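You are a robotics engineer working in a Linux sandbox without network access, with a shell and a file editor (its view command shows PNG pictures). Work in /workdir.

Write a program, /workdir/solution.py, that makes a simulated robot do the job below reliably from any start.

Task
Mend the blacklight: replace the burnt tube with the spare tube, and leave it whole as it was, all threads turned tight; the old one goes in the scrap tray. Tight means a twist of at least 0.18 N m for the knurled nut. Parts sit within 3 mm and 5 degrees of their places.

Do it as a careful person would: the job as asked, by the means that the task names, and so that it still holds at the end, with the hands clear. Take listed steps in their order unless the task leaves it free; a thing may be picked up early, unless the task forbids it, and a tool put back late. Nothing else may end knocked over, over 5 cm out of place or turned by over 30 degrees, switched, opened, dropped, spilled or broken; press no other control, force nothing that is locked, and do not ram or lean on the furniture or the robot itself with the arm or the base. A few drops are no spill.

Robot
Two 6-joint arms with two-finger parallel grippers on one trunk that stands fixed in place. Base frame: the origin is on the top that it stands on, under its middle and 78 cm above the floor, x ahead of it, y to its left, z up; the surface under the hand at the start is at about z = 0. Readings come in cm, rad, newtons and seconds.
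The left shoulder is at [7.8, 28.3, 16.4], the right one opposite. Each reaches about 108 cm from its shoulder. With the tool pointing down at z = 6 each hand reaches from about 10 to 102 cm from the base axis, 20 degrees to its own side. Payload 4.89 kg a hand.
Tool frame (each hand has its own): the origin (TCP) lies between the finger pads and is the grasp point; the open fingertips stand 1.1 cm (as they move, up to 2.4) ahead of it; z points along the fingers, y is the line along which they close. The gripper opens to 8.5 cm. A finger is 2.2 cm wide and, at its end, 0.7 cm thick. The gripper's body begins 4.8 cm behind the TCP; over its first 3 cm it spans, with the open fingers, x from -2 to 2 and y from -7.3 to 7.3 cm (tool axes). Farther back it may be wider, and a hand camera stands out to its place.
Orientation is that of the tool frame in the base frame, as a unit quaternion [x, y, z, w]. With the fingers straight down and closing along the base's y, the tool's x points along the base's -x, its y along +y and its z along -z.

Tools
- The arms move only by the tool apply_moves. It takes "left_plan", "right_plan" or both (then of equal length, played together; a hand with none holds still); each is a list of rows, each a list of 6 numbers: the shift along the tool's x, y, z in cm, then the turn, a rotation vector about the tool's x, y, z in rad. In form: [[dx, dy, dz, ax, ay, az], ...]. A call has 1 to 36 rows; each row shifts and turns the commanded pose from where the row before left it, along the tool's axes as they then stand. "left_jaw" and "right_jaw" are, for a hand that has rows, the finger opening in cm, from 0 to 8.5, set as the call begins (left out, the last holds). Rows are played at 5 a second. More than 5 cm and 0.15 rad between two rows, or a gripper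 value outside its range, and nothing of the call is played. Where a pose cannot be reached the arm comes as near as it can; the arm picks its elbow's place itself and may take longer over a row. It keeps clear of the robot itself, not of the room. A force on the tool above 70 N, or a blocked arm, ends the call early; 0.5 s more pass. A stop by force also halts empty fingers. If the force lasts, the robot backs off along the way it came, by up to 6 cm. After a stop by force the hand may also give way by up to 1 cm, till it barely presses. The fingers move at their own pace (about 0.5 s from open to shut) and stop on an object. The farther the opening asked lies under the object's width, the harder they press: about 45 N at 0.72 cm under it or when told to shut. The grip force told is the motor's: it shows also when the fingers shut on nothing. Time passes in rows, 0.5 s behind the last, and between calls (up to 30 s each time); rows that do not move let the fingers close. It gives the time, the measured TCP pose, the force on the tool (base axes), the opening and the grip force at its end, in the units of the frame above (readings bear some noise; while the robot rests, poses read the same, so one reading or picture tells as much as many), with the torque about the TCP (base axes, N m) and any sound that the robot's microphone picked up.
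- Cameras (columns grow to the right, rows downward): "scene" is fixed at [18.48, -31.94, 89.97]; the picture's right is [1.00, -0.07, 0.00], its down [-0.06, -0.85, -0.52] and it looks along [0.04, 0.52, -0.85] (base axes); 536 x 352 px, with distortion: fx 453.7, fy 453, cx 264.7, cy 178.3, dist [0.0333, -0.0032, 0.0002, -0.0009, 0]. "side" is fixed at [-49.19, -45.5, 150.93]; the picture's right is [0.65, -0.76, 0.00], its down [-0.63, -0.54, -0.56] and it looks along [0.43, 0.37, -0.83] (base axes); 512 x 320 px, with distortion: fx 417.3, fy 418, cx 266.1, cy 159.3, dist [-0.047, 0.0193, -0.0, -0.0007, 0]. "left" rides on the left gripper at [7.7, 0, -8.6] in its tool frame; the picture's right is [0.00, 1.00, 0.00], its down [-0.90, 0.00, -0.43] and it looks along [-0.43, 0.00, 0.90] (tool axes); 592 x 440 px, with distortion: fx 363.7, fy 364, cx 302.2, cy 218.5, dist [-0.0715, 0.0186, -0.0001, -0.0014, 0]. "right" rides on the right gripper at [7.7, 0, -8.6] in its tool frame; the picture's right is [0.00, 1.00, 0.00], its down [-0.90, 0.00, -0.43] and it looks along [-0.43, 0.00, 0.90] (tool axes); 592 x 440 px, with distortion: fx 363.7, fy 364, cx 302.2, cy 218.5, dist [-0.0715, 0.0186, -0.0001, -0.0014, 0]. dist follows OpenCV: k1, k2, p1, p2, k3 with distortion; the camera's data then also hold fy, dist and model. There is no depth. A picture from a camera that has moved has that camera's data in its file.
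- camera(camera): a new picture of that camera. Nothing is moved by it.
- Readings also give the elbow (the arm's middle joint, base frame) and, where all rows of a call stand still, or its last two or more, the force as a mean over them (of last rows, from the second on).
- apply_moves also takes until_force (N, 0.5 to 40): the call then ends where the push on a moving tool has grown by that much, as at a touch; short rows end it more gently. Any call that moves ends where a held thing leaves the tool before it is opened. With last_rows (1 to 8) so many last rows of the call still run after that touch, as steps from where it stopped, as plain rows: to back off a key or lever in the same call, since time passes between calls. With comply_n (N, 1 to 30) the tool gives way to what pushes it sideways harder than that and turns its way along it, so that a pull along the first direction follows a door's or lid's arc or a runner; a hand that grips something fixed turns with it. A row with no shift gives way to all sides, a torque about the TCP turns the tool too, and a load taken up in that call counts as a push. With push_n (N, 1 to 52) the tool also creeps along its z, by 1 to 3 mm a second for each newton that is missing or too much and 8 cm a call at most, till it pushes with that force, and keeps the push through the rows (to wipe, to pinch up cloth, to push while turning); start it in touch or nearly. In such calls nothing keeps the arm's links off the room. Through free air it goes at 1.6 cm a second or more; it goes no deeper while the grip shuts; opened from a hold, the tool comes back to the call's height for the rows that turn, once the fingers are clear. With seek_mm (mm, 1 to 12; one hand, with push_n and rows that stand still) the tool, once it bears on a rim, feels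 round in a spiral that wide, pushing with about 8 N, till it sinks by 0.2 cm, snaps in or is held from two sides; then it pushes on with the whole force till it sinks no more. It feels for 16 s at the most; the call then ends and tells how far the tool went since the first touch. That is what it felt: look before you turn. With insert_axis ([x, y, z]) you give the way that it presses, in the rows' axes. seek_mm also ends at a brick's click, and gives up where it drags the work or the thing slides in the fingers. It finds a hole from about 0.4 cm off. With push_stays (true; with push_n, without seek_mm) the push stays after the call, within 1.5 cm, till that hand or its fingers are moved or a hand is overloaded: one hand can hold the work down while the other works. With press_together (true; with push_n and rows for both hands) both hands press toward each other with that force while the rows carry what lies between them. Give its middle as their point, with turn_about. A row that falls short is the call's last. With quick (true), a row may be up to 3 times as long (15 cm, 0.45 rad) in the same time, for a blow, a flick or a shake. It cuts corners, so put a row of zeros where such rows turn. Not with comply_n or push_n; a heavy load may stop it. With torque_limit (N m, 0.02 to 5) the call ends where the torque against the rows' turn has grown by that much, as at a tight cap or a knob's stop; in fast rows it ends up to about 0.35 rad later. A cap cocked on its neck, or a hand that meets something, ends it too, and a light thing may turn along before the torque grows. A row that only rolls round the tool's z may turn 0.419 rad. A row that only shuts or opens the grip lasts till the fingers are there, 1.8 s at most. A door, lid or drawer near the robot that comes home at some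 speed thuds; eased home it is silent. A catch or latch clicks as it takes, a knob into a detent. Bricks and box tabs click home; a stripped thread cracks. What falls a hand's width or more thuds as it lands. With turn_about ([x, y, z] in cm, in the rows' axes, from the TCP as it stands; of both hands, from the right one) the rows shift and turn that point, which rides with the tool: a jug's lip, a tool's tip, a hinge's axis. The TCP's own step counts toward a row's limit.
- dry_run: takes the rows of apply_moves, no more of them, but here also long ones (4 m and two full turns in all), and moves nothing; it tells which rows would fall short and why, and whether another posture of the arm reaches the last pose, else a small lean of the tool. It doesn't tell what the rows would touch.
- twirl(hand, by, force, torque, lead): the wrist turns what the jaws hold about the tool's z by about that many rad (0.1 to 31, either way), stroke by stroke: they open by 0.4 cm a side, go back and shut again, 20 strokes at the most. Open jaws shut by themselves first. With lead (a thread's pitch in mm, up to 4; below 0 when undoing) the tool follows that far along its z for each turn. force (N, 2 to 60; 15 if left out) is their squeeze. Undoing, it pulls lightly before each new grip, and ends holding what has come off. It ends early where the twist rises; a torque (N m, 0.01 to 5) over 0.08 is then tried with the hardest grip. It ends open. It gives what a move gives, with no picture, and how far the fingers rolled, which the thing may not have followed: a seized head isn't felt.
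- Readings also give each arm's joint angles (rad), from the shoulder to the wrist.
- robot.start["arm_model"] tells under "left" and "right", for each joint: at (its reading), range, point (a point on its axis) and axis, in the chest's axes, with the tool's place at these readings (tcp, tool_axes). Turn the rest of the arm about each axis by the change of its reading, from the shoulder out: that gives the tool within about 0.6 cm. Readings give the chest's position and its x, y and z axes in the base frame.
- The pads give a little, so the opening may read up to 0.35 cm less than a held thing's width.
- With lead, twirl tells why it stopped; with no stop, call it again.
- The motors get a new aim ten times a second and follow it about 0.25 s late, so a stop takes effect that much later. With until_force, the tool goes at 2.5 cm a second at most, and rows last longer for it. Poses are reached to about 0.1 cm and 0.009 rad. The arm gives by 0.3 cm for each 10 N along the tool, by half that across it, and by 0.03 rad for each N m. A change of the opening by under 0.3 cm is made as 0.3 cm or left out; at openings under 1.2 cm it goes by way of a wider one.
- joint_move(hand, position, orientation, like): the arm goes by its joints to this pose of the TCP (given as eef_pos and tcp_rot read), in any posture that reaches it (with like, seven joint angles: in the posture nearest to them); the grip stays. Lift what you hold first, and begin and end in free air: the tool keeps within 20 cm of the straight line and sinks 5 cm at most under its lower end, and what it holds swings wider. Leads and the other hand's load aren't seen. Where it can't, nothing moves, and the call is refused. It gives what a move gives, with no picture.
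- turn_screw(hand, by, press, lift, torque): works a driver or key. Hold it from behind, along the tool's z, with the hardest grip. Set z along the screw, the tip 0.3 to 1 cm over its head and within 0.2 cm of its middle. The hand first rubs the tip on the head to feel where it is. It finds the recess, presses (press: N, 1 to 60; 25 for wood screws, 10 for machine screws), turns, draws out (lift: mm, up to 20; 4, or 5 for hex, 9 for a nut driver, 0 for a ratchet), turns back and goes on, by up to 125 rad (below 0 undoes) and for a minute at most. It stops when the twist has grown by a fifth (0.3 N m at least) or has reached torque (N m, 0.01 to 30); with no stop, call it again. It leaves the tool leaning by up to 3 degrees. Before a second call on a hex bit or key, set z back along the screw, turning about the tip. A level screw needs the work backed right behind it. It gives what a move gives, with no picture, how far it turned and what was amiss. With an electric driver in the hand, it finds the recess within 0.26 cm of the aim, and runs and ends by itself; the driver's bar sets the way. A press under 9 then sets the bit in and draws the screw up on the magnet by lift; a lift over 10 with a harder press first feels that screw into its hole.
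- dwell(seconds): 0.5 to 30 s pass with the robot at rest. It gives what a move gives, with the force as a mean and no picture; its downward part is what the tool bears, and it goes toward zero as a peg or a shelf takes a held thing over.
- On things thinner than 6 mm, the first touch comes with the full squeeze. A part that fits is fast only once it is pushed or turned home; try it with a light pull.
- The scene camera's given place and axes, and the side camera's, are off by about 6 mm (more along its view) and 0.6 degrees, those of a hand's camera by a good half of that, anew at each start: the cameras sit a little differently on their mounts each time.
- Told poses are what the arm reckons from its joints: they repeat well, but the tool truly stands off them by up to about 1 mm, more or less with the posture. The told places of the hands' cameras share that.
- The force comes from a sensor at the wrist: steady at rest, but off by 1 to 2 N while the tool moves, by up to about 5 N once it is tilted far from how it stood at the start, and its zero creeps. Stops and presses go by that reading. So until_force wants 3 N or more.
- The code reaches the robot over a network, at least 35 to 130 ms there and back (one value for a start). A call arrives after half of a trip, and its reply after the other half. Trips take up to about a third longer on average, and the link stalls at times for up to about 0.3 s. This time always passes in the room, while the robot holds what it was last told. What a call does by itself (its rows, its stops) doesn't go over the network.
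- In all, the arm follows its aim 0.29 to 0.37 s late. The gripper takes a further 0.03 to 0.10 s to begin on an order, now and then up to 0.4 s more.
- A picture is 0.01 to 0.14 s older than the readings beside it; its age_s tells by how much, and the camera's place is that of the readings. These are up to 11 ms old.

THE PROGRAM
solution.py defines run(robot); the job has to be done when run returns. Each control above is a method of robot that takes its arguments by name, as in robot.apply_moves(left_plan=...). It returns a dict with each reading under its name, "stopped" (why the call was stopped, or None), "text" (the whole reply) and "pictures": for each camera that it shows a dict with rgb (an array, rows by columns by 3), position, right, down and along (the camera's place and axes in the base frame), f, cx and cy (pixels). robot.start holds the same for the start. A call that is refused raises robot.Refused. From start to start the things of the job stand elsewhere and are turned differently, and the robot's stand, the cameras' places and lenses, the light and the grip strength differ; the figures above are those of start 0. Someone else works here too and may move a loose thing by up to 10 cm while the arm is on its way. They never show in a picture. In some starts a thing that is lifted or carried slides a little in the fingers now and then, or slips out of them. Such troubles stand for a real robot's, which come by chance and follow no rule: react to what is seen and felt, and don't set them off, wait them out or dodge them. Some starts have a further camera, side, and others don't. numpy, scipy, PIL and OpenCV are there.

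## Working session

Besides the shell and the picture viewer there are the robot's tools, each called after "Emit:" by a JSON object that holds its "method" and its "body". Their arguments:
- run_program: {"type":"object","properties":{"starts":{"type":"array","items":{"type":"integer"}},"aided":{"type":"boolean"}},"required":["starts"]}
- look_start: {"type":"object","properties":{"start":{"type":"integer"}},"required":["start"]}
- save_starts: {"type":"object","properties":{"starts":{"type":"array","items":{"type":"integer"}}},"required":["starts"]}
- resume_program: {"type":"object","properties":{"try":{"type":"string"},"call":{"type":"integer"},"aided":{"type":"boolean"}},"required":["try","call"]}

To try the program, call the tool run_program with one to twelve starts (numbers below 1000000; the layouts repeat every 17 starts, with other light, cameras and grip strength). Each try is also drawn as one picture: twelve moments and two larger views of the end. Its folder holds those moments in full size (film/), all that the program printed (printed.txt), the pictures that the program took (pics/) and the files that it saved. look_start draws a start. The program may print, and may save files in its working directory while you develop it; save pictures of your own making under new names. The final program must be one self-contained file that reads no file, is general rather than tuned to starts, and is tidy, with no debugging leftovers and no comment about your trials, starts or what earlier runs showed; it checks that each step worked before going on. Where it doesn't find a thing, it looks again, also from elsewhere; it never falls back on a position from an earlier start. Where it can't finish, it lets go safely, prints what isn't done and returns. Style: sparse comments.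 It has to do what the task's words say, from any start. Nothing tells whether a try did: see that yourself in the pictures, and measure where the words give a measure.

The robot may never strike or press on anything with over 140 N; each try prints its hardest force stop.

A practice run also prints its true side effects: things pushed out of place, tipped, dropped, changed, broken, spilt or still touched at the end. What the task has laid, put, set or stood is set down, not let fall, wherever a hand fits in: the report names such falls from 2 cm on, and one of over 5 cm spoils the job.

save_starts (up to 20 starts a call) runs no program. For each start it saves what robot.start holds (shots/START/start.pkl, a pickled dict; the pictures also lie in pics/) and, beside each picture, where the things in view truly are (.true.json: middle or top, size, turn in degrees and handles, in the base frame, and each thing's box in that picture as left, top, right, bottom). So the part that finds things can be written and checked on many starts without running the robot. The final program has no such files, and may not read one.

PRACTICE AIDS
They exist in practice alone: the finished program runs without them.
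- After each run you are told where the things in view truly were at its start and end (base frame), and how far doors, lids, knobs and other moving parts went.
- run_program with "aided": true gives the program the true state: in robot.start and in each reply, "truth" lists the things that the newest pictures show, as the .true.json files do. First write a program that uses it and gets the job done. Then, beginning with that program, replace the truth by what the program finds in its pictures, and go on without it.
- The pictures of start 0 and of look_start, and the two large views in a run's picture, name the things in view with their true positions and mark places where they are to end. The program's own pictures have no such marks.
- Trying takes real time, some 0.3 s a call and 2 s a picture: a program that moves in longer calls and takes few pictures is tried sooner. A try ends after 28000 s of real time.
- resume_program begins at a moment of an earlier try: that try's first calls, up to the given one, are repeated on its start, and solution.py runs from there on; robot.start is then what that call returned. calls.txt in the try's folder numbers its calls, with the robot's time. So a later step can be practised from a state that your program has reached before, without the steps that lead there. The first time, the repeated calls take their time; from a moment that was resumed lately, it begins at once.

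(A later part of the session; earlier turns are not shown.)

Emit:
{"method": "run_program", "body": {"starts": [0,2,4,5,6,7,8,9,10,13,15,16], "aided": true}}

```text
start 0: the program ran to its end; ended at 557 s after 381 calls; force stops 0; side effects: none; picture: runs/010_start0/film.png
truly, at the start (base frame, cm): tube guard middle [18.0, 20.0, 5.0], turned -90.0 degrees; filter pane middle [18.0, 20.0, 5.8], turned -90.0 degrees; lamp bezel middle [18.0, 20.0, 6.7], turned -90.0 degrees; spare tube middle [23.5, 55.5, 1.2], turned -169.0 degrees; knurled nut middle [18.0, 29.0, 7.9], turned -90.0 degrees; knurled nut middle [18.0, 11.0, 7.9], turned -90.0 degrees; scrap top [25.0, -9.0, 0.4], turned -90.0 degrees; leaflet middle [43.5, 17.7, 13.3], turned -95.0 degrees; blacklight housing middle [18.0, 20.0, 3.9], turned -90.0 degrees; tube cradle middle [17.1, 56.2, 1.1], turned -128.0 degrees; scrap tray middle [25.0, -9.0, 1.3], turned -90.0 degrees
truly, at the end (base frame, cm): tube guard middle [18.2, 20.0, 5.0], turned -90.0 degrees; filter pane middle [18.1, 20.0, 5.8], turned -90.0 degrees; lamp bezel middle [18.1, 20.0, 6.7], turned -90.0 degrees; spare tube middle [18.1, 20.0, 3.2], turned 90.0 degrees; knurled nut middle [18.1, 29.0, 7.9], turned -49.0 degrees; knurled nut middle [18.1, 11.0, 7.9], turned -32.0 degrees; burnt tube middle [25.9, -8.0, 1.2], turned -90.0 degrees; scrap top [25.0, -9.0, 0.4], turned -90.0 degrees; blacklight housing middle [18.1, 20.0, 3.9], turned -90.0 degrees; leaflet middle [43.5, 17.7, 13.3], turned -95.0 degrees; scrap tray middle [25.0, -9.0, 1.3], turned -90.0 degrees; tube cradle middle [17.1, 56.2, 1.1], turned -128.0 degrees
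 q7=2.899 t=496.3 p=[18.11 10.99 10.2 ] e=[ 0.01 -0.05  0.03] F=[-0.4 -0.7  2.4] Tz=0.04 o=2.52 g=16.8 
in nut=[18.1 11.   8.2],151,0 lamp=[18.1 20. ],-90 q7=2.902 t=504.4 p=[18.09 10.99 10.03] e=[-0.   -0.04 -0.04] F=[ 0.1 -3.8  1.5] Tz=0.05 o=2.52 g=17.2 
in nut=[18.1 11.   8.1],179,0 lamp=[18.1 20. ],-90 q7=2.902 t=512.5 p=[18.1  11.03  9.9 ] e=[ 0.01 -0.01 -0.06] F=[-0.1 -0.5  2.9] Tz=0.03 o=2.52 g=16.6 
in nut=[18.1 11.   8.1],-151,0 lamp=[18.1 20. ],-90 q7=2.899 t=520.5 p=[18.1  11.04  9.72] e=[ 0.01 -0.   -0.1 ] F=[ 0.3 -0.2  0.3] Tz=0.05 o=2.52 g=16.9 
in nut=[18.1 11.   8. ],-121,0 lamp=[18.1 20. ],-90 q7=2.902 t=528.6 p=[18.11 11.04  9.62] e=[ 0.02 -0.   -0.07] F=[0.3 0.6 1. ] Tz=0.04 o=2.52 g=16.2 
in nut=[18.1 11.   7.9],-31,0 lamp=[18.1 20. ],-90 q7=1.915 t=536.2 p=[18.11 11.01  9.5 ] e=[ 0.02 -0.03 -0.09] F=[-0.5  0.   1.4] Tz=-0.17 o=2.52 g=16.8 stopped in row 15 (right hand): the torque grew by the amount asked; the commanded pose is now the measured on
tight nut=[18.1 11.   7.9],-31,0 lamp=[18.1 20. ],-90 q7=-0.056 t=541.0 p=[18.11 11.    9.52] e=[ 0.01 -0.02 -0.03] F=[ 0.37 -0.14  0.04] Tz=0.19 o=2.55 g=17.1 
tight nut=[18.1 11.   7.9],-32,0 lamp=[18.1 20. ],-90 q7=-0.005 t=542.3 p=[18.11 11.    9.51] e=[ 0.01 -0.02 -0.03] F=[ 0.32 -0.09  0.03] Tz=0.18 o=2.55 g=18.1 
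tight nut=[18.1 11.   7.9],-32,0 lamp=[18.1 20. ],-90 q7=0.045 t=543.6 p=[18.11 11.    9.51] e=[ 0.01 -0.01 -0.03] F=[0.28 0.17 0.08] Tz=0.08 o=2.6 g=17.7 
tight nut=[18.1 11.   7.9],-32,0 lamp=[18.1 20. ],-90 q7=0.094 t=544.9 p=[18.11 11.    9.51] e=[ 0.   -0.01 -0.02] F=[ 0.76  0.47 -0.01] Tz=0.15 o=2.6 g=18.7 
tight nut=[18.1 11.   7.9],-32,0 lamp=[18.1 20. ],-90 q7=0.143 t=546.2 p=[18.11 11.    9.51] e=[ 0.   -0.01 -0.02] F=[0.13 0.08 0.15] Tz=0.11 o=2.6 g=18.1 
tight nut=[18.1 11.   7.9],-32,0 lamp=[18.1 20. ],-90 q7=0.194 t=547.5 p=[18.11 11.    9.5 ] e=[ 0.   -0.01 -0.02] F=[ 0.5  -0.22 -0.04] Tz=0.07 o=2.55 g=17.3 
tight nut=[18.1 11.   7.9],-32,0 lamp=[18.1 20. ],-90 q7=0.248 t=548.9 p=[18.11 11.    9.5 ] e=[ 0.   -0.01 -0.02] F=[ 0.24 -0.18  0.19] Tz=0.02 o=2.55 g=17.0 
tight nut=[18.1 11.   7.9],-32,0 lamp=[18.1 20. ],-90 q7=0.297 t=550.8 p=[18.11 11.    9.5 ] e=[ 0.   -0.   -0.01] F=[0.76 0.12 0.28] Tz=0.12 o=2.52 g=17.5 
tight nut=[18.1 11.   7.9],-32,0 lamp=[18.1 20. ],-90 q7=0.342 t=552.1 p=[18.11 11.    9.5 ] e=[ 0.   -0.   -0.01] F=[ 0.08 -0.21  0.04] Tz=0.21 o=2.49 g=16.9 
   PLACED knurled nut (array([18.1, 11. ,  7.9]), np.float64(-0.5585053606381855), 0)

start 2: the program ran to its end; ended at 336 s after 260 calls; force stops 0; side effects: none; picture: runs/010_start2/film.png
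truly, at the start (base frame, cm): tube guard middle [18.0, 5.0, 5.0], turned -90.0 degrees; filter pane middle [18.0, 5.0, 5.8], turned -90.0 degrees; lamp bezel middle [18.0, 5.0, 6.7], turned -90.0 degrees; spare tube middle [16.4, 29.8, 0.8], turned 141.0 degrees; knurled nut middle [18.0, 14.0, 7.9], turned -90.0 degrees; knurled nut middle [18.0, -4.0, 7.9], turned -90.0 degrees; scrap top [25.0, -24.0, 0.4], turned -90.0 degrees; leaflet middle [44.1, 11.7, 13.3], turned -90.0 degrees
truly, at the end (base frame, cm): tube guard middle [23.1, 4.9, 2.3], turned -90.0 degrees; filter pane middle [27.5, 5.0, 1.3], turned -90.0 degrees; lamp bezel middle [27.5, 5.1, 0.4], turned -90.0 degrees; spare tube middle [17.6, 4.1, 4.1], turned 88.0 degrees; knurled nut middle [22.1, -9.9, 0.8], turned -43.0 degrees; knurled nut middle [27.0, -10.0, 0.8], turned -43.0 degrees; burnt tube middle [26.0, -23.0, 1.2], turned -90.0 degrees; scrap top [25.0, -24.0, 0.4], turned -90.0 degrees; blacklight housing middle [18.0, 5.3, 3.9], turned -90.0 degrees; leaflet middle [44.1, 11.7, 13.3], turned -90.0 degrees; scrap tray middle [25.0, -24.0, 1.3], turned -90.0 degrees; tube cradle middle [24.9, 37.2, 1.1], turned -97.0 degrees
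nded pose now l
push t=263.6 p=[17.99  4.61  6.05] e=[ 0.01 -0.02  0.07] F=[ 1.39 -0.63 -0.34] Tz=0.02 o=1.57 g=17.0 
push t=264.9 p=[17.98  4.62  5.95] e=[-0.   -0.    0.03] F=[ 1.17 -1.04 -0.11] Tz=0.0 o=1.57 g=17.4 
push t=266.3 p=[17.97  4.6   5.84] e=[-0.01 -0.02 -0.01] F=[ 1.06 -0.75 -0.08] Tz=0.0 o=1.57 g=17.1 
push t=267.6 p=[17.97  4.6   5.85] e=[-0.01 -0.02  0.06] F=[ 1.05 -0.67 -0.08] Tz=0.0 o=1.57 g=17.6 
push t=268.9 p=[17.97  4.58  5.74] e=[-0.01 -0.03  0.02] F=[ 0.72 -0.66  0.45] Tz=0.01 o=1.57 g=16.8 
push t=270.3 p=[17.97  4.57  5.72] e=[-0.01 -0.04  0.07] F=[ 0.73 -1.82  2.54] Tz=0.01 o=1.57 g=16.8 
push t=271.6 p=[17.97  4.56  5.71] e=[-0.01 -0.05  0.13] F=[ 0.84 -1.69  3.1 ] Tz=0.02 o=1.57 g=17.1 
push t=272.9 p=[17.98  4.58  5.68] e=[ 0.   -0.03  0.17] F=[ 0.51 -3.27  5.06] Tz=0.02 o=1.57 g=17.5 
push t=274.3 p=[17.98  4.57  5.65] e=[ 0.   -0.04  0.21] F=[ 0.45 -3.29  5.14] Tz=0.02 o=1.57 g=16.9 
push t=275.6 p=[18.    4.51  5.5 ] e=[ 0.02 -0.1   0.13] F=[ 0.46 -3.86  5.11] Tz=0.02 o=1.57 g=17.4 
push t=276.9 p=[18.    4.51  5.49] e=[ 0.02 -0.1   0.19] F=[ 0.45 -3.84  5.03] Tz=0.03 o=1.57 g=17.2 
push t=278.2 p=[18.01  4.52  5.41] e=[ 0.03 -0.09  0.18] F=[ 0.25 -6.41  5.99] Tz=0.03 o=1.57 g=17.0 
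push t=279.6 p=[17.98  4.49  5.3 ] e=[ 0.   -0.12  0.14] F=[ 0.85 -6.51  5.67] Tz=-0.04 o=1.57 g=16.9 
push t=280.9 p=[18.    4.49  5.29] e=[ 0.02 -0.12  0.2 ] F=[-0.25 -5.72  6.9 ] Tz=0.01 o=1.57 g=17.7 
   PLACED spare tube (array([18. ,  4.1,  4.1]), np.float64(1.5707963267948966), 11)
grip tube guard t=295.3 p=[27.6   2.5   3.94] e=[-0.  0. -0.] F=[ 0.95 -0.52  2.61] Tz=-0.02 o=5.6 g=17.6 
   HELD tube guard lifted local=[-2.51 -0.01  1.86] tilt=0 dyaw=-0 o=5.6 t=296.7
   HELD tube guard over local=[-2.1  -4.99  8.89] tilt=47 dyaw=0 o=5.28 t=298.1
   LOST tube guard
   FOUND tube guard [{'name': 'tube guard', 'centre': [23.1, 4.9, 2.3], 'size': [20.4, 5.6, 0.8], 'yaw': -90.0, 'tilt': 47, 'foot_top_z': [0.0, 4.7]}]
   MOVED tube guard [18.07  2.81  3.17] [23.1  4.9  2.3] -90.0 47
grip tube guard t=308.1 p=[23.11  2.36  4.12] e=[ 0.01 -0.03 -0.02] F=[0.03 0.41 0.33] Tz=0.0 o=5.28 g=0.0 
grip tube guard t=316.6 p=[23.07  2.38  4.16] e=[-0.02 -0.01  0.01] F=[ 0.94 -0.67  0.92] Tz=0.01 o=5.36 g=0.1 
grip tube guard t=325.1 p=[23.08  2.4   4.14] e=[-0.01 -0.   -0.01] F=[ 1.35 -0.63  0.1 ] Tz=-0.02 o=5.36 g=0.0 
grip tube guard t=333.7 p=[23.1   2.37  4.17] e=[ 0.   -0.02  0.02] F=[ 0.61 -0.5   0.8 ] Tz=0.01 o=5.36 g=0.1 
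TROUBLE pick tube guard

start 4: the program ran to its end; ended at 499 s after 340 calls; force stops 0; side effects: none; picture: runs/010_start4/film.png
truly, at the start (base frame, cm): tube guard middle [18.0, 0.0, 5.0], turned -90.0 degrees; filter pane middle [18.0, 0.0, 5.8], turned -90.0 degrees; lamp bezel middle [18.0, 0.0, 6.7], turned -90.0 degrees; spare tube middle [13.2, 21.4, 0.8], turned -125.0 degrees; knurled nut middle [18.0, 9.0, 7.9], turned -90.0 degrees; knurled nut middle [18.0, -9.0, 7.9], turned -90.0 degrees; scrap top [25.0, -29.0, 0.4], turned -90.0 degrees; leaflet middle [42.1, 9.7, 13.3], turned -94.0 degrees; tube cradle middle [26.0, 28.0, 1.1], turned -90.0 degrees; blacklight housing middle [18.0, 0.0, 3.9], turned -90.0 degrees
truly, at the end (base frame, cm): tube guard middle [17.8, 0.0, 5.0], turned -90.0 degrees; filter pane middle [17.9, 0.0, 5.8], turned -90.0 degrees; lamp bezel middle [17.8, -0.1, 6.7], turned -90.0 degrees; knurled nut middle [17.9, 9.0, 7.9], turned -21.0 degrees; knurled nut middle [17.9, -9.0, 7.9], turned -15.0 degrees; burnt tube middle [25.9, -28.0, 1.2], turned -90.0 degrees; scrap top [25.0, -29.0, 0.4], turned -90.0 degrees; blacklight housing middle [17.9, 0.0, 3.9], turned -90.0 degrees; leaflet middle [42.1, 9.7, 13.3], turned -94.0 degrees; tube cradle middle [26.0, 28.0, 1.1], turned -90.0 degrees; scrap tray middle [25.0, -29.0, 1.3], turned -90.0 degrees
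90 q7=2.897 t=437.5 p=[17.93 -9.03 10.24] e=[0.03 0.01 0.03] F=[-1.  -0.5  3.2] Tz=0.04 o=2.52 g=17.7 
in nut=[17.9 -9.   8.2],165,0 lamp=[17.9  0. ],-90 q7=2.897 t=445.5 p=[17.92 -9.02 10.1 ] e=[ 0.01  0.03 -0.01] F=[-0.9 -0.3  3.4] Tz=0.01 o=2.52 g=17.4 
in nut=[17.9 -9.   8.2],-166,0 lamp=[17.9  0. ],-90 q7=2.899 t=453.6 p=[17.94 -9.    9.97] e=[ 0.03  0.04 -0.04] F=[-0.7  3.9  3. ] Tz=0.03 o=2.52 g=17.0 
in nut=[17.9 -9.   8.1],-136,0 lamp=[17.9  0. ],-90 q7=2.902 t=462.3 p=[17.93 -9.01  9.81] e=[ 0.02  0.03 -0.08] F=[-0.7  3.8  2.4] Tz=0.03 o=2.52 g=16.9 
in nut=[17.9 -9.   8. ],-107,0 lamp=[17.9  0. ],-90 q7=2.904 t=470.8 p=[17.9  -9.03  9.67] e=[-0.01  0.02 -0.11] F=[-0.7 -0.4  3.8] Tz=0.03 o=2.52 g=17.7 
in nut=[17.9 -9.   7.9],6,0 lamp=[17.9  0. ],-90 q7=1.998 t=478.6 p=[17.87 -9.02  9.51] e=[-0.03  0.02 -0.15] F=[-1.3  0.5  0.3] Tz=0.0 o=2.52 g=17.1 stopped in row 15 (right hand): the torque grew by the amount asked; the commanded pose is now the measured on
tight nut=[17.9 -9.   7.9],5,0 lamp=[17.9  0. ],-90 q7=0.003 t=483.4 p=[17.84 -9.05  9.5 ] e=[-0.03 -0.   -0.08] F=[-0.46  0.38  0.76] Tz=0.12 o=2.52 g=16.9 
tight nut=[17.9 -9.   7.9],2,0 lamp=[17.9  0. ],-90 q7=0.049 t=484.7 p=[17.84 -9.05  9.5 ] e=[-0.03 -0.   -0.08] F=[-3.3   0.58  1.03] Tz=0.12 o=2.52 g=16.9 
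tight nut=[17.9 -9.   7.9],-1,0 lamp=[17.9  0. ],-90 q7=0.101 t=486.1 p=[17.84 -9.04  9.5 ] e=[-0.03  0.01 -0.07] F=[-0.38  0.28  0.45] Tz=0.15 o=2.52 g=17.5 
tight nut=[17.9 -9.   7.9],-3,0 lamp=[17.9  0. ],-90 q7=0.148 t=487.4 p=[17.84 -9.04  9.49] e=[-0.02  0.01 -0.06] F=[-1.55  0.52  1.05] Tz=0.17 o=2.52 g=17.3 
tight nut=[17.9 -9.   7.9],-6,0 lamp=[17.9  0. ],-90 q7=0.199 t=488.7 p=[17.84 -9.04  9.49] e=[-0.02  0.01 -0.06] F=[-4.02  0.74  0.97] Tz=0.04 o=2.52 g=17.0 
tight nut=[17.9 -9.   7.9],-9,0 lamp=[17.9  0. ],-90 q7=0.246 t=490.0 p=[17.85 -9.04  9.49] e=[-0.01  0.01 -0.06] F=[-2.86  0.5   0.92] Tz=0.15 o=2.52 g=16.5 
tight nut=[17.9 -9.   7.9],-11,0 lamp=[17.9  0. ],-90 q7=0.297 t=491.4 p=[17.84 -9.04  9.49] e=[-0.02  0.01 -0.06] F=[-3.36  0.37  0.93] Tz=0.28 o=2.52 g=16.6 
tight nut=[17.9 -9.   7.9],-13,0 lamp=[17.9  0. ],-90 q7=0.34 t=492.7 p=[17.84 -9.04  9.48] e=[-0.02  0.   -0.06] F=[-0.56  0.41  0.37] Tz=0.26 o=2.52 g=17.5 
tight nut=[17.9 -9.   7.9],-15,0 lamp=[17.9  0. ],-90 q7=0.389 t=494.0 p=[17.87 -9.03  9.48] e=[ 0.01  0.01 -0.06] F=[-2.97  0.69  0.9 ] Tz=0.14 o=2.56 g=17.2 
   PLACED knurled nut (array([17.9, -9. ,  7.9]), np.float64(-0.2617993877991494), 0)

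start 5: the program ran to its end; ended at 484 s after 332 calls; force stops 0; side effects: none; picture: runs/010_start5/film.png
truly, at the start (base frame, cm): tube guard middle [13.0, 5.0, 5.0], turned -90.0 degrees; filter pane middle [13.0, 5.0, 5.8], turned -90.0 degrees; lamp bezel middle [13.0, 5.0, 6.7], turned -90.0 degrees; spare tube middle [8.1, 26.4, 0.8], turned 12.0 degrees; knurled nut middle [13.0, 14.0, 7.9], turned -90.0 degrees; knurled nut middle [13.0, -4.0, 7.9], turned -90.0 degrees; scrap top [20.0, -24.0, 0.4], turned -90.0 degrees; leaflet middle [36.8, 10.3, 13.3], turned -93.0 degrees
truly, at the end (base frame, cm): tube guard middle [13.0, 5.0, 5.0], turned -90.0 degrees; filter pane middle [13.0, 4.9, 5.8], turned -90.0 degrees; lamp bezel middle [13.0, 5.0, 6.7], turned -90.0 degrees; spare tube middle [13.0, 5.0, 3.2], turned 90.0 degrees; knurled nut middle [13.0, 14.0, 7.9], turned -17.0 degrees; knurled nut middle [13.0, -4.0, 7.9], turned -27.0 degrees; burnt tube middle [20.9, -23.0, 1.2], turned -90.0 degrees; scrap top [20.2, -24.0, 0.4], turned -90.0 degrees; blacklight housing middle [13.0, 5.0, 3.9], turned -90.0 degrees; leaflet middle [36.8, 10.3, 13.3], turned -93.0 degrees; tube cradle middle [21.0, 33.0, 1.1], turned -90.0 degrees; scrap tray middle [20.2, -24.0, 1.3], turned -90.0 degrees
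 5.],-90 q7=2.901 t=424.0 p=[12.98 -3.97 10.19] e=[-0.    0.    0.06] F=[-0.1 -0.8  3.3] Tz=0.02 o=2.52 g=19.6 
in nut=[13.  -4.   8.2],148,0 lamp=[13.  5.],-90 q7=2.902 t=432.0 p=[12.98 -3.97 10.01] e=[-0.   -0.01 -0.02] F=[-0.2 -1.1  2.4] Tz=0.01 o=2.52 g=20.4 
in nut=[13.  -4.   8.1],176,0 lamp=[13.  5.],-90 q7=2.899 t=440.1 p=[12.98 -3.99  9.88] e=[-0.   -0.03 -0.03] F=[ 0.7 -0.4 -0.5] Tz=0.01 o=2.52 g=19.8 
in nut=[13.  -4.   8.1],-155,0 lamp=[13.  5.],-90 q7=2.894 t=447.9 p=[13.   -3.99  9.74] e=[ 0.02 -0.02 -0.05] F=[ 0.9 -0.3 -0.3] Tz=0.03 o=2.52 g=19.4 
in nut=[13. -4.  8.],-126,0 lamp=[13.  5.],-90 q7=2.901 t=456.0 p=[12.97 -4.    9.61] e=[-0.01 -0.02 -0.06] F=[-0.1 -0.8  1. ] Tz=0.02 o=2.56 g=19.9 
in nut=[13.  -4.   7.9],-18,0 lamp=[13.  5.],-90 q7=1.602 t=463.6 p=[12.98 -4.01  9.51] e=[-0.   -0.03 -0.07] F=[ 0.1 -1.1  2.9] Tz=-0.17 o=2.52 g=18.7 stopped in row 13 (right hand): the torque grew by the amount asked; the commanded pose is now the measured on
tight nut=[13.  -4.   7.9],-21,0 lamp=[13.  5.],-90 q7=-0.361 t=468.8 p=[12.96 -4.02  9.53] e=[-0.01 -0.02 -0.02] F=[ 0.59 -0.65 -0.04] Tz=0.02 o=2.56 g=19.8 
tight nut=[13.  -4.   7.9],-23,0 lamp=[13.  5.],-90 q7=-0.312 t=470.1 p=[12.96 -4.02  9.52] e=[-0.01 -0.02 -0.02] F=[ 0.42 -0.26  0.08] Tz=0.24 o=2.56 g=20.1 
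tight nut=[13.  -4.   7.9],-26,0 lamp=[13.  5.],-90 q7=-0.265 t=471.4 p=[12.96 -4.02  9.52] e=[-0.01 -0.01 -0.02] F=[ 0.71 -0.23  0.2 ] Tz=0.24 o=2.56 g=20.2 
tight nut=[13.  -4.   7.9],-26,0 lamp=[13.  5.],-90 q7=-0.213 t=472.7 p=[12.96 -4.02  9.52] e=[-0.01 -0.01 -0.01] F=[ 1.06 -0.04  0.16] Tz=0.24 o=2.56 g=20.9 
tight nut=[13.  -4.   7.9],-26,0 lamp=[13.  5.],-90 q7=-0.164 t=474.0 p=[12.96 -4.02  9.51] e=[-0.01 -0.01 -0.02] F=[ 0.76 -0.08 -0.13] Tz=0.15 o=2.56 g=21.2 
tight nut=[13.  -4.   7.9],-26,0 lamp=[13.  5.],-90 q7=-0.112 t=475.4 p=[12.95 -4.03  9.51] e=[-0.01 -0.01 -0.02] F=[ 0.38 -0.71 -0.51] Tz=0.18 o=2.59 g=21.4 
tight nut=[13.  -4.   7.9],-27,0 lamp=[13.  5.],-90 q7=-0.058 t=476.6 p=[12.95 -4.02  9.51] e=[-0.01 -0.   -0.01] F=[ 0.63 -0.44 -0.18] Tz=0.03 o=2.59 g=21.5 
tight nut=[13.  -4.   7.9],-27,0 lamp=[13.  5.],-90 q7=-0.009 t=478.0 p=[12.95 -4.02  9.51] e=[-0.01 -0.   -0.01] F=[-0.01 -0.38 -0.38] Tz=0.16 o=2.59 g=21.4 
tight nut=[13.  -4.   7.9],-27,0 lamp=[13.  5.],-90 q7=0.044 t=479.3 p=[12.95 -4.02  9.51] e=[-0.01 -0.   -0.01] F=[ 0.4  -0.14 -0.08] Tz=-0.01 o=2.56 g=21.0 
   PLACED knurled nut (array([13. , -4. ,  7.9]), np.float64(-0.47123889803846897), 0)

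start 6: the program ran to its end; ended at 545 s after 358 calls; force stops 0; side effects: none; picture: runs/010_start6/film.png
truly, at the start (base frame, cm): tube guard middle [13.0, 15.0, 5.0], turned -90.0 degrees; filter pane middle [13.0, 15.0, 5.8], turned -90.0 degrees; lamp bezel middle [13.0, 15.0, 6.7], turned -90.0 degrees; spare tube middle [25.7, 51.0, 0.8], turned -88.0 degrees; knurled nut middle [13.0, 24.0, 7.9], turned -90.0 degrees; knurled nut middle [13.0, 6.0, 7.9], turned -90.0 degrees; scrap top [20.0, -14.0, 0.4], turned -90.0 degrees
truly, at the end (base frame, cm): tube guard middle [13.0, 14.9, 5.0], turned -90.0 degrees; filter pane middle [13.1, 15.0, 5.8], turned -90.0 degrees; lamp bezel middle [13.0, 14.9, 6.7], turned -90.0 degrees; spare tube middle [13.0, 15.0, 3.2], turned -90.0 degrees; knurled nut middle [13.0, 24.0, 7.9], turned -12.0 degrees; knurled nut middle [13.0, 6.0, 7.9], turned -23.0 degrees; burnt tube middle [20.9, -13.0, 1.2], turned -90.0 degrees; scrap top [20.0, -14.0, 0.4], turned -90.0 degrees; blacklight housing middle [13.0, 15.0, 3.9], turned -90.0 degrees; leaflet middle [38.9, 10.2, 13.3], turned -84.0 degrees; tube cradle middle [21.0, 43.0, 1.1], turned -90.0 degrees; scrap tray middle [20.0, -14.0, 1.3], turned -90.0 degrees
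 lamp=[13. 15.],-90 q7=2.901 t=481.9 p=[13.01  5.98 10.2 ] e=[-0.04 -0.    0.02] F=[ 0.3 -1.2  2.8] Tz=0.04 o=2.51 g=17.2 
in nut=[13.   6.   8.2],153,0 lamp=[13. 15.],-90 q7=2.902 t=490.3 p=[13.    5.97 10.06] e=[-0.04 -0.02 -0.02] F=[-0.2 -1.1  2.7] Tz=0.02 o=2.51 g=17.1 
in nut=[13.   6.   8.1],-178,0 lamp=[13. 15.],-90 q7=2.899 t=498.4 p=[13.01  5.97  9.92] e=[-0.02 -0.02 -0.05] F=[-0.2 -1.5  2.7] Tz=0.04 o=2.51 g=20.5 
in nut=[13.   6.   8.1],-149,0 lamp=[13. 15.],-90 q7=2.899 t=507.2 p=[12.99  5.99  9.76] e=[-0.04  0.   -0.1 ] F=[-2.5 -2.1 -0.1] Tz=0.02 o=2.57 g=20.6 
in nut=[13.  6.  8.],-120,0 lamp=[13. 15.],-90 q7=2.899 t=515.3 p=[12.99  6.    9.62] e=[-0.04  0.02 -0.12] F=[-2.9 -1.9  0.3] Tz=0.04 o=2.57 g=21.2 
in nut=[13.   6.   7.9],-21,0 lamp=[13. 15.],-90 q7=1.904 t=523.2 p=[13.04  5.9   9.49] e=[ 0.   -0.08 -0.15] F=[-0.1 -0.4 -0.2] Tz=-0.07 o=2.57 g=20.6 stopped in row 15 (right hand): the torque grew by the amount asked; the commanded pose is now the measured on
tight nut=[13.   6.   7.9],-21,0 lamp=[13. 15.],-90 q7=-0.08 t=527.9 p=[13.    5.93  9.5 ] e=[-0.03 -0.02 -0.07] F=[-0.07 -0.29  0.21] Tz=0.07 o=2.6 g=17.7 
tight nut=[13.   6.   7.9],-21,0 lamp=[13. 15.],-90 q7=-0.03 t=529.2 p=[12.99  5.86  9.51] e=[-0.04 -0.09 -0.06] F=[-2.52 -0.5   0.54] Tz=0.12 o=2.6 g=17.1 
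tight nut=[13.   6.   7.9],-21,0 lamp=[13. 15.],-90 q7=0.014 t=530.6 p=[13.01  5.9   9.51] e=[-0.02 -0.05 -0.06] F=[-2.41 -0.57  0.35] Tz=0.09 o=2.57 g=16.9 
tight nut=[13.   6.   7.9],-21,0 lamp=[13. 15.],-90 q7=0.068 t=532.6 p=[13.01  5.93  9.46] e=[-0.02 -0.02 -0.11] F=[-1.68  2.21  0.08] Tz=-0.01 o=2.57 g=21.3 
tight nut=[13.   6.   7.9],-21,0 lamp=[13. 15.],-90 q7=0.124 t=534.0 p=[12.98  5.88  9.47] e=[-0.05 -0.07 -0.1 ] F=[-3.24  0.01  0.33] Tz=0.0 o=2.57 g=21.2 
tight nut=[13.   6.   7.9],-21,0 lamp=[13. 15.],-90 q7=0.166 t=535.3 p=[12.99  5.9   9.47] e=[-0.04 -0.05 -0.1 ] F=[-2.58 -0.64  0.68] Tz=0.03 o=2.51 g=20.1 
tight nut=[13.   6.   7.9],-21,0 lamp=[13. 15.],-90 q7=0.213 t=536.7 p=[13.02  5.94  9.47] e=[-0.01 -0.01 -0.08] F=[-1.97  0.08  0.33] Tz=0.26 o=2.51 g=19.9 
tight nut=[13.   6.   7.9],-22,0 lamp=[13. 15.],-90 q7=0.262 t=538.0 p=[12.99  5.91  9.47] e=[-0.04 -0.04 -0.08] F=[-1.85  2.69  0.23] Tz=0.27 o=2.51 g=19.9 
tight nut=[13.   6.   7.9],-23,0 lamp=[13. 15.],-90 q7=0.311 t=539.4 p=[13.    5.92  9.47] e=[-0.03 -0.03 -0.08] F=[-2.6  -0.5   0.64] Tz=0.23 o=2.51 g=20.2 
   PLACED knurled nut (array([13. ,  6. ,  7.9]), np.float64(-0.4014257279586958), 0)

start 7: the program ran to its end; ended at 526 s after 356 calls; force stops 0; side effects: none; picture: runs/010_start7/film.png
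truly, at the start (base frame, cm): tube guard middle [13.0, 0.0, 5.0], turned -90.0 degrees; filter pane middle [13.0, 0.0, 5.8], turned -90.0 degrees; lamp bezel middle [13.0, 0.0, 6.7], turned -90.0 degrees; spare tube middle [17.6, 16.7, 0.8], turned -170.0 degrees; knurled nut middle [13.0, 9.0, 7.9], turned -90.0 degrees; knurled nut middle [13.0, -9.0, 7.9], turned -90.0 degrees; leaflet middle [38.6, -1.2, 13.3], turned -84.0 degrees
truly, at the end (base frame, cm): tube guard middle [13.0, 0.0, 5.0], turned -90.0 degrees; filter pane middle [13.0, 0.0, 5.8], turned -90.0 degrees; lamp bezel middle [13.0, 0.0, 6.7], turned -90.0 degrees; spare tube middle [13.0, 0.0, 3.2], turned -90.0 degrees; knurled nut middle [13.0, 9.0, 7.9], turned -19.0 degrees; knurled nut middle [12.9, -9.0, 7.9], turned -36.0 degrees; burnt tube middle [20.9, -28.0, 1.2], turned -90.0 degrees; blacklight housing middle [13.0, 0.0, 3.9], turned -90.0 degrees; leaflet middle [38.6, -1.2, 13.3], turned -84.0 degrees; tube cradle middle [21.0, 28.0, 1.1], turned -90.0 degrees; scrap tray middle [20.7, -29.0, 1.3], turned -90.0 degrees
mp=[13.  0.],-90 q7=2.904 t=462.7 p=[13.   -9.03 10.46] e=[-0.01 -0.03  0.04] F=[-1.3 -0.4  3.1] Tz=0.04 o=2.52 g=16.9 
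in nut=[13.  -9.   8.2],142,0 lamp=[13.  0.],-90 q7=2.897 t=470.8 p=[13.03 -8.97 10.26] e=[ 0.01  0.03 -0.06] F=[-4.6  0.3  2.5] Tz=0.04 o=2.52 g=17.0 
in nut=[13.  -9.   8.1],171,0 lamp=[13.  0.],-90 q7=2.901 t=479.3 p=[13.   -8.96 10.14] e=[-0.03  0.03 -0.07] F=[-4.2  1.   2.6] Tz=0.04 o=2.52 g=16.1 
in nut=[12.9 -9.   8.1],-159,0 lamp=[13.  0.],-90 q7=2.902 t=487.8 p=[13.01 -8.97  9.97] e=[-0.02  0.02 -0.11] F=[-3.9  1.9  0.4] Tz=0.03 o=2.52 g=17.4 
in nut=[12.9 -9.   8. ],-128,0 lamp=[13.  0.],-90 q7=2.901 t=495.9 p=[13.   -8.97  9.88] e=[-0.03  0.01 -0.08] F=[-4.   0.9  2.6] Tz=0.04 o=2.52 g=17.5 
in nut=[12.9 -9.   7.9],-36,0 lamp=[13.  0.],-90 q7=1.88 t=504.1 p=[13.04 -9.04  9.69] e=[ 0.01 -0.06 -0.16] F=[-0.6  0.3  0.3] Tz=0.02 o=2.52 g=19.6 stopped in row 15 (right hand): the torque grew by the amount asked; the commanded pose is now the measured on
tight nut=[12.9 -9.   7.9],-36,0 lamp=[13.  0.],-90 q7=-0.108 t=508.9 p=[12.99 -9.05  9.67] e=[-0.04 -0.06 -0.15] F=[-4.03  1.4   0.5 ] Tz=0.18 o=2.56 g=17.4 
tight nut=[12.9 -9.   7.9],-36,0 lamp=[13.  0.],-90 q7=-0.056 t=510.2 p=[12.98 -9.05  9.65] e=[-0.05 -0.06 -0.17] F=[-3.69  2.11  0.27] Tz=0.18 o=2.6 g=17.4 
tight nut=[12.9 -9.   7.9],-36,0 lamp=[13.  0.],-90 q7=-0.002 t=511.6 p=[12.97 -9.05  9.62] e=[-0.06 -0.06 -0.2 ] F=[-3.91  1.78  0.05] Tz=0.13 o=2.6 g=16.7 
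tight nut=[12.9 -9.   7.9],-36,0 lamp=[13.  0.],-90 q7=0.045 t=512.9 p=[12.99 -9.03  9.6 ] e=[-0.04 -0.04 -0.22] F=[-4.19  0.52  0.26] Tz=0.13 o=2.6 g=17.3 
tight nut=[12.9 -9.   7.9],-36,0 lamp=[13.  0.],-90 q7=0.101 t=514.3 p=[12.97 -9.04  9.58] e=[-0.06 -0.05 -0.24] F=[-3.53  2.61  0.08] Tz=0.12 o=2.56 g=16.5 
tight nut=[12.9 -9.   7.9],-36,0 lamp=[13.  0.],-90 q7=0.154 t=516.3 p=[12.98 -9.02  9.57] e=[-0.05 -0.03 -0.25] F=[-3.61  1.85  0.24] Tz=0.06 o=2.56 g=17.8 
tight nut=[12.9 -9.   7.9],-36,0 lamp=[13.  0.],-90 q7=0.201 t=517.6 p=[12.95 -9.06  9.55] e=[-0.08 -0.07 -0.27] F=[-4.39  2.29  0.06] Tz=-0.02 o=2.52 g=16.8 
tight nut=[12.9 -9.   7.9],-36,0 lamp=[13.  0.],-90 q7=0.248 t=519.0 p=[12.97 -9.03  9.55] e=[-0.06 -0.04 -0.27] F=[-4.31  0.52  0.01] Tz=0.11 o=2.52 g=16.3 
tight nut=[12.9 -9.   7.9],-36,0 lamp=[13.  0.],-90 q7=0.295 t=520.3 p=[12.94 -9.06  9.56] e=[-0.09 -0.07 -0.26] F=[-4.09  2.48  0.14] Tz=0.22 o=2.52 g=16.5 
   PLACED knurled nut (array([12.9, -9. ,  7.9]), np.float64(-0.6283185307179586), 0)

start 8: the program ran to its end; ended at 269 s after 186 calls; force stops 0; side effects: none; picture: runs/010_start8/film.png
truly, at the start (base frame, cm): tube guard middle [18.0, 15.0, 5.0], turned -90.0 degrees; filter pane middle [18.0, 15.0, 5.8], turned -90.0 degrees; lamp bezel middle [18.0, 15.0, 6.7], turned -90.0 degrees; spare tube middle [18.5, 43.0, 0.8], turned 81.0 degrees; knurled nut middle [18.0, 24.0, 7.9], turned -90.0 degrees; knurled nut middle [18.0, 6.0, 7.9], turned -90.0 degrees; scrap top [25.0, -14.0, 0.4], turned -90.0 degrees; leaflet middle [43.6, 15.2, 13.3], turned -93.0 degrees; scrap tray middle [25.0, -14.0, 1.3], turned -90.0 degrees; tube cradle middle [26.0, 43.0, 1.1], turned -90.0 degrees; blacklight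 housing middle [18.0, 15.0, 3.9], turned -90.0 degrees
truly, at the end (base frame, cm): tube guard middle [27.5, 15.0, 2.1], turned -90.0 degrees; filter pane middle [27.5, 15.0, 1.3], turned -90.0 degrees; lamp bezel middle [27.5, 15.0, 0.4], turned -90.0 degrees; spare tube middle [18.5, 43.0, 0.8], turned 81.0 degrees; knurled nut middle [22.0, 0.0, 0.8], turned -43.0 degrees; knurled nut middle [27.0, 0.0, 0.8], turned -43.0 degrees; burnt tube middle [26.0, -13.0, 1.2], turned -90.0 degrees; scrap top [25.0, -14.0, 0.4], turned -90.0 degrees; leaflet middle [43.6, 15.2, 13.3], turned -93.0 degrees; tube cradle middle [26.0, 43.0, 1.1], turned -90.0 degrees; blacklight housing middle [18.0, 15.0, 3.9], turned -90.0 degrees
orce on the tool changed by as much as was asked; the commanded pose now l
   PLACED lamp bezel (array([27.5, 15. ,  0.4]), np.float64(-1.5707963267948966), 0)
grip filter pane t=200.0 p=[18.03 12.47  7.86] e=[ 0.02 -0.02  0.03] F=[-0.35  0.14  0.54] Tz=0.04 o=5.0 g=20.1 
   HELD filter pane lifted local=[-2.56  0.01  2.01] tilt=0 dyaw=0 o=5.0 t=201.2
   HELD filter pane over local=[-2.49  0.    2.01] tilt=0 dyaw=0 o=5.0 t=202.6
   HELD filter pane low local=[-2.5   0.06  2.01] tilt=0 dyaw=0 o=5.0 t=204.2
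down filter pane t=205.9 p=[27.53 12.54  3.25] e=[-0.02  0.04 -0.  ] F=[0.  0.3 0.5] Tz=-0.03 o=5.0 g=20.0 stopped in row 4 (right hand): the force on the tool changed by as much as was asked; the commanded pose now l
   PLACED filter pane (array([27.5, 15. ,  1.3]), np.float64(-1.5707963267948966), 0)
grip tube guard t=218.4 p=[17.98 12.52  6.88] e=[-0.01  0.01  0.03] F=[-0.23  0.29  1.04] Tz=0.01 o=5.59 g=20.5 
   HELD tube guard lifted local=[-2.52 -0.    1.9 ] tilt=0 dyaw=0 o=5.59 t=219.6
   HELD tube guard over local=[-2.53  0.04  1.85] tilt=0 dyaw=0 o=5.59 t=220.9
   HELD tube guard low local=[-2.46  0.02  1.86] tilt=0 dyaw=0 o=5.59 t=222.5
down tube guard t=224.3 p=[27.5  12.51  3.97] e=[-0.02 -0.01 -0.  ] F=[-0.2  0.1  1. ] Tz=-0.01 o=5.59 g=20.0 stopped in row 4 (right hand): the force on the tool changed by as much as was asked; the commanded pose now l
   PLACED tube guard (array([27.5, 15. ,  2.1]), np.float64(-1.5707963267948966), 0)
grip burnt t=236.8 p=[17.97 14.95  5.1 ] e=[-0.03 -0.03  0.  ] F=[-0.94 -0.32  0.49] Tz=0.01 o=1.56 g=19.9 
pop t=238.1 p=[17.97 14.95  5.1 ] e=[-0.02 -0.03 -0.05] F=[-0.19  0.38  0.22] Tz=0.01 o=1.56 g=20.6 
pop t=239.5 p=[17.97 14.95  5.1 ] e=[-0.02 -0.03 -0.11] F=[-0.26 -2.51 -1.61] Tz=0.01 o=1.56 g=19.9 
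pop t=240.8 p=[17.95 14.95  5.31] e=[-0.03 -0.02  0.03] F=[-0.14  0.3  -1.11] Tz=0.0 o=1.56 g=20.0 heard: pop
(array([18. , 15. ,  3.9]), np.float64(-1.5707963267948966))
   HELD burnt tube lifted local=[-0.08 -0.05  1.91] tilt=0 dyaw=-0 o=1.56 t=242.1
tray lean 0
   HELD burnt tube over local=[-0.06 -0.03  1.89] tilt=0 dyaw=-0 o=1.56 t=244.6
down burnt t=247.7 p=[ 25.97 -13.09   3.05] e=[ 0.02 -0.01 -0.  ] F=[-0.3  0.4  0.2] Tz=0.03 o=1.56 g=20.4 stopped in row 4 (right hand): the force on the tool changed by as much as was asked; the commanded pose now l
   PLACED burnt tube (array([ 26. , -13. ,   1.2]), np.float64(-1.5707963267948966), 0)
right arm: cannot reach spare tube
TROUBLE cannot reach spare tube

start 9: the program ran to its end; ended at 272 s after 194 calls; force stops 0; side effects: none; picture: runs/010_start9/film.png
truly, at the start (base frame, cm): tube guard middle [13.0, 5.0, 5.0], turned -90.0 degrees; filter pane middle [13.0, 5.0, 5.8], turned -90.0 degrees; lamp bezel middle [13.0, 5.0, 6.7], turned -90.0 degrees; spare tube middle [9.3, 29.6, 0.8], turned -13.0 degrees; knurled nut middle [13.0, 14.0, 7.9], turned -90.0 degrees; knurled nut middle [13.0, -4.0, 7.9], turned -90.0 degrees; scrap top [20.0, -24.0, 0.4], turned -90.0 degrees; leaflet middle [37.4, 7.4, 13.3], turned -93.0 degrees; tube cradle middle [21.0, 33.0, 1.1], turned -90.0 degrees
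truly, at the end (base frame, cm): tube guard middle [22.5, 5.1, 2.1], turned -90.0 degrees; filter pane middle [22.5, 5.0, 1.3], turned -90.0 degrees; lamp bezel middle [22.5, 5.0, 0.4], turned -90.0 degrees; spare tube middle [9.3, 29.6, 0.8], turned -13.0 degrees; knurled nut middle [17.0, -10.0, 0.8], turned -44.0 degrees; knurled nut middle [22.0, -9.9, 0.8], turned -44.0 degrees; burnt tube middle [20.9, -23.1, 1.2], turned -90.0 degrees; scrap top [20.0, -24.0, 0.4], turned -90.0 degrees; leaflet middle [37.4, 7.4, 13.3], turned -93.0 degrees; tube cradle middle [21.0, 33.0, 1.1], turned -90.0 degrees
01 -0.01  0.02] F=[ 1.02 -0.11  0.91] Tz=0.02 o=5.6 g=17.3 
   HELD tube guard lifted local=[-2.51  0.01  1.81] tilt=0 dyaw=0 o=5.6 t=209.2
   HELD tube guard over local=[-2.43  0.08  1.87] tilt=0 dyaw=0 o=5.6 t=210.9
   HELD tube guard low local=[-2.47  0.05  1.87] tilt=0 dyaw=1 o=5.6 t=212.6
down tube guard t=214.3 p=[22.55  2.57  3.97] e=[-0.01  0.02 -0.  ] F=[0.5 0.  0.7] Tz=0.0 o=5.6 g=17.1 stopped in row 4 (right hand): the force on the tool changed by as much as was asked; the commanded pose now l
   PLACED tube guard (array([22.5,  5.1,  2.1]), np.float64(-1.5707963267948966), 0)
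grip burnt t=226.8 p=[12.9   5.01  5.12] e=[0.   0.   0.01] F=[1.3  0.21 0.25] Tz=0.0 o=1.56 g=16.6 heard: pop
pop t=228.1 p=[12.91  5.01  5.13] e=[ 0.01  0.   -0.03] F=[0.73 0.26 0.16] Tz=0.02 o=1.56 g=17.0 
pop t=229.5 p=[12.92  5.02  5.21] e=[ 0.02  0.01 -0.01] F=[0.43 0.23 0.16] Tz=0.01 o=1.56 g=17.4 
pop t=230.8 p=[12.91  5.01  5.29] e=[0.01 0.   0.01] F=[0.15 0.13 0.07] Tz=0.0 o=1.56 g=16.8 
pop t=232.1 p=[12.9   5.01  5.29] e=[-0.    0.   -0.04] F=[0.11 0.11 0.05] Tz=0.0 o=1.56 g=17.5 
pop t=233.4 p=[12.91  5.03  5.4 ] e=[0.   0.02 0.01] F=[ 0.36 -0.02 -0.26] Tz=-0.01 o=1.56 g=17.0 
pop t=234.7 p=[12.9   5.02  5.48] e=[-0.    0.01  0.02] F=[ 0.37  0.01 -0.32] Tz=-0.01 o=1.56 g=16.7 
pop t=236.0 p=[12.9   5.02  5.48] e=[-0.    0.   -0.03] F=[ 0.35  0.03 -0.32] Tz=-0.01 o=1.56 g=16.5 
pop t=237.3 p=[12.9   5.02  5.56] e=[-0.    0.   -0.01] F=[ 0.28 -0.05 -0.38] Tz=0.0 o=1.56 g=17.4 
pop t=238.8 p=[12.89  5.    5.66] e=[-0.01 -0.01  0.02] F=[ 0.07 -0.19 -0.31] Tz=0.0 o=1.56 g=17.3 
pop t=240.1 p=[12.89  5.    5.66] e=[-0.01 -0.01 -0.03] F=[ 0.01 -0.2  -0.32] Tz=-0.01 o=1.56 g=16.8 
pop t=241.4 p=[12.9   5.01  5.75] e=[ 0. -0.  0.] F=[ 0.19 -0.23 -0.23] Tz=0.0 o=1.56 g=17.4 
pop t=242.7 p=[12.9   5.02  5.84] e=[0.   0.01 0.03] F=[ 0.15 -0.26 -0.43] Tz=-0.01 o=1.56 g=17.2 
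(array([12.9,  5. ,  3.9]), np.float64(-1.5707963267948966))
   HELD burnt tube lifted local=[-0.    0.    1.94] tilt=0 dyaw=0 o=1.56 t=244.0
tray lean 0.15
   HELD burnt tube over local=[ 0.02 -0.05  1.8 ] tilt=9 dyaw=0 o=1.56 t=246.6
down burnt t=249.7 p=[ 21.28 -23.03   3.05] e=[-0.01 -0.02 -0.  ] F=[ 0.3 -0.1  0.6] Tz=0.01 o=1.56 g=17.1 stopped in row 4 (right hand): the force on the tool changed by as much as was asked; the commanded pose now l
   PLACED burnt tube (array([ 20.9, -23.1,   1.2]), np.float64(-1.5707963267948966), 0)
right arm: cannot reach spare tube
TROUBLE cannot reach spare tube

start 10: the program ran to its end; ended at 519 s after 335 calls; force stops 0; side effects: none; picture: runs/010_start10/film.png
truly, at the start (base frame, cm): tube guard middle [13.0, 15.0, 5.0], turned -90.0 degrees; filter pane middle [13.0, 15.0, 5.8], turned -90.0 degrees; lamp bezel middle [13.0, 15.0, 6.7], turned -90.0 degrees; spare tube middle [3.2, 21.4, 0.8], turned 90.0 degrees; knurled nut middle [13.0, 24.0, 7.9], turned -90.0 degrees; knurled nut middle [13.0, 6.0, 7.9], turned -90.0 degrees; scrap top [20.0, -14.0, 0.4], turned -90.0 degrees; tube cradle middle [21.0, 43.0, 1.1], turned -90.0 degrees; leaflet middle [36.6, 21.8, 13.3], turned -91.0 degrees
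truly, at the end (base frame, cm): tube guard middle [13.0, 15.0, 5.0], turned -90.0 degrees; filter pane middle [13.0, 15.0, 5.8], turned -90.0 degrees; lamp bezel middle [12.9, 15.0, 6.7], turned -90.0 degrees; spare tube middle [13.0, 15.0, 3.2], turned 90.0 degrees; knurled nut middle [13.0, 24.0, 7.9], turned -17.0 degrees; knurled nut middle [13.0, 6.0, 7.9], turned -23.0 degrees; burnt tube middle [21.1, -13.0, 1.2], turned -90.0 degrees; scrap top [20.0, -14.0, 0.4], turned -90.0 degrees; blacklight housing middle [13.0, 15.0, 3.9], turned -90.0 degrees; leaflet middle [36.6, 21.8, 13.3], turned -91.0 degrees; tube cradle middle [21.0, 43.0, 1.1], turned -90.0 degrees; scrap tray middle [20.0, -14.0, 1.3], turned -90.0 degrees
 8.3],125,0 lamp=[13. 15.],-90 q7=2.901 t=453.6 p=[12.98  5.99 10.22] e=[0.   0.02 0.02] F=[ 0.2 -0.3  4.1] Tz=0.01 o=2.52 g=18.0 
in nut=[13.   6.   8.2],153,0 lamp=[13. 15.],-90 q7=2.899 t=461.8 p=[12.97  5.97 10.06] e=[-0.   -0.   -0.03] F=[-0.4  0.   2.9] Tz=0.03 o=2.52 g=17.6 
in nut=[13.   6.   8.1],-178,0 lamp=[13. 15.],-90 q7=2.896 t=470.1 p=[12.96  6.    9.89] e=[-0.    0.02 -0.07] F=[0.6 0.5 0.4] Tz=0.03 o=2.52 g=16.8 
in nut=[13.   6.   8.1],-149,0 lamp=[13. 15.],-90 q7=2.902 t=478.7 p=[12.96  6.01  9.77] e=[-0.01  0.03 -0.08] F=[-2.2  2.1  0.7] Tz=0.05 o=2.52 g=17.4 
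in nut=[13.  6.  8.],-118,0 lamp=[13. 15.],-90 q7=2.896 t=487.7 p=[12.96  5.97  9.62] e=[-0.02 -0.01 -0.09] F=[0.  0.7 0.5] Tz=0.0 o=2.52 g=18.3 
in nut=[13.   6.   7.9],-21,0 lamp=[13. 15.],-90 q7=1.991 t=495.7 p=[13.    5.93  9.45] e=[ 0.03 -0.05 -0.16] F=[0.1 1.  1. ] Tz=-0.08 o=2.59 g=22.7 stopped in row 15 (right hand): the torque grew by the amount asked; the commanded pose is now the measured on
tight nut=[13.   6.   7.9],-21,0 lamp=[13. 15.],-90 q7=-0.045 t=500.9 p=[12.92  5.89  9.52] e=[-0.06 -0.08 -0.06] F=[-2.73  0.22 -0.11] Tz=0.06 o=2.59 g=17.9 
tight nut=[13.   6.   7.9],-21,0 lamp=[13. 15.],-90 q7=0.003 t=502.4 p=[12.94  5.92  9.51] e=[-0.04 -0.05 -0.07] F=[-4.    1.18  0.22] Tz=0.1 o=2.59 g=17.5 
tight nut=[13.   6.   7.9],-21,0 lamp=[13. 15.],-90 q7=0.052 t=503.8 p=[12.92  5.88  9.51] e=[-0.06 -0.09 -0.07] F=[-3.12  1.52 -0.19] Tz=0.07 o=2.56 g=16.4 
tight nut=[13.   6.   7.9],-21,0 lamp=[13. 15.],-90 q7=0.105 t=505.9 p=[12.94  5.93  9.51] e=[-0.04 -0.04 -0.07] F=[-3.92  0.14  0.19] Tz=-0.05 o=2.56 g=18.0 
tight nut=[13.   6.   7.9],-21,0 lamp=[13. 15.],-90 q7=0.155 t=507.4 p=[12.93  5.91  9.5 ] e=[-0.05 -0.06 -0.08] F=[-3.88  1.16  0.48] Tz=0.06 o=2.52 g=17.3 
tight nut=[13.   6.   7.9],-21,0 lamp=[13. 15.],-90 q7=0.195 t=508.8 p=[12.95  5.95  9.51] e=[-0.03 -0.02 -0.07] F=[-3.97  1.61  0.36] Tz=0.15 o=2.52 g=17.1 
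tight nut=[13.   6.   7.9],-21,0 lamp=[13. 15.],-90 q7=0.25 t=510.2 p=[12.93  5.93  9.5 ] e=[-0.05 -0.04 -0.08] F=[-3.93  0.62  0.38] Tz=0.22 o=2.52 g=18.2 
tight nut=[13.   6.   7.9],-23,0 lamp=[13. 15.],-90 q7=0.295 t=511.6 p=[12.93  5.92  9.5 ] e=[-0.05 -0.05 -0.08] F=[-3.18  2.7   0.21] Tz=0.24 o=2.52 g=17.4 
tight nut=[13.   6.   7.9],-23,0 lamp=[13. 15.],-90 q7=0.353 t=513.0 p=[12.96  5.97  9.49] e=[-0.02 -0.   -0.09] F=[-3.64  1.28  0.45] Tz=0.18 o=2.56 g=17.9 
   PLACED knurled nut (array([13. ,  6. ,  7.9]), np.float64(-0.4014257279586958), 0)

start 13: the program ran to its end; ended at 513 s after 364 calls; force stops 0; side effects: none; picture: runs/010_start13/film.png
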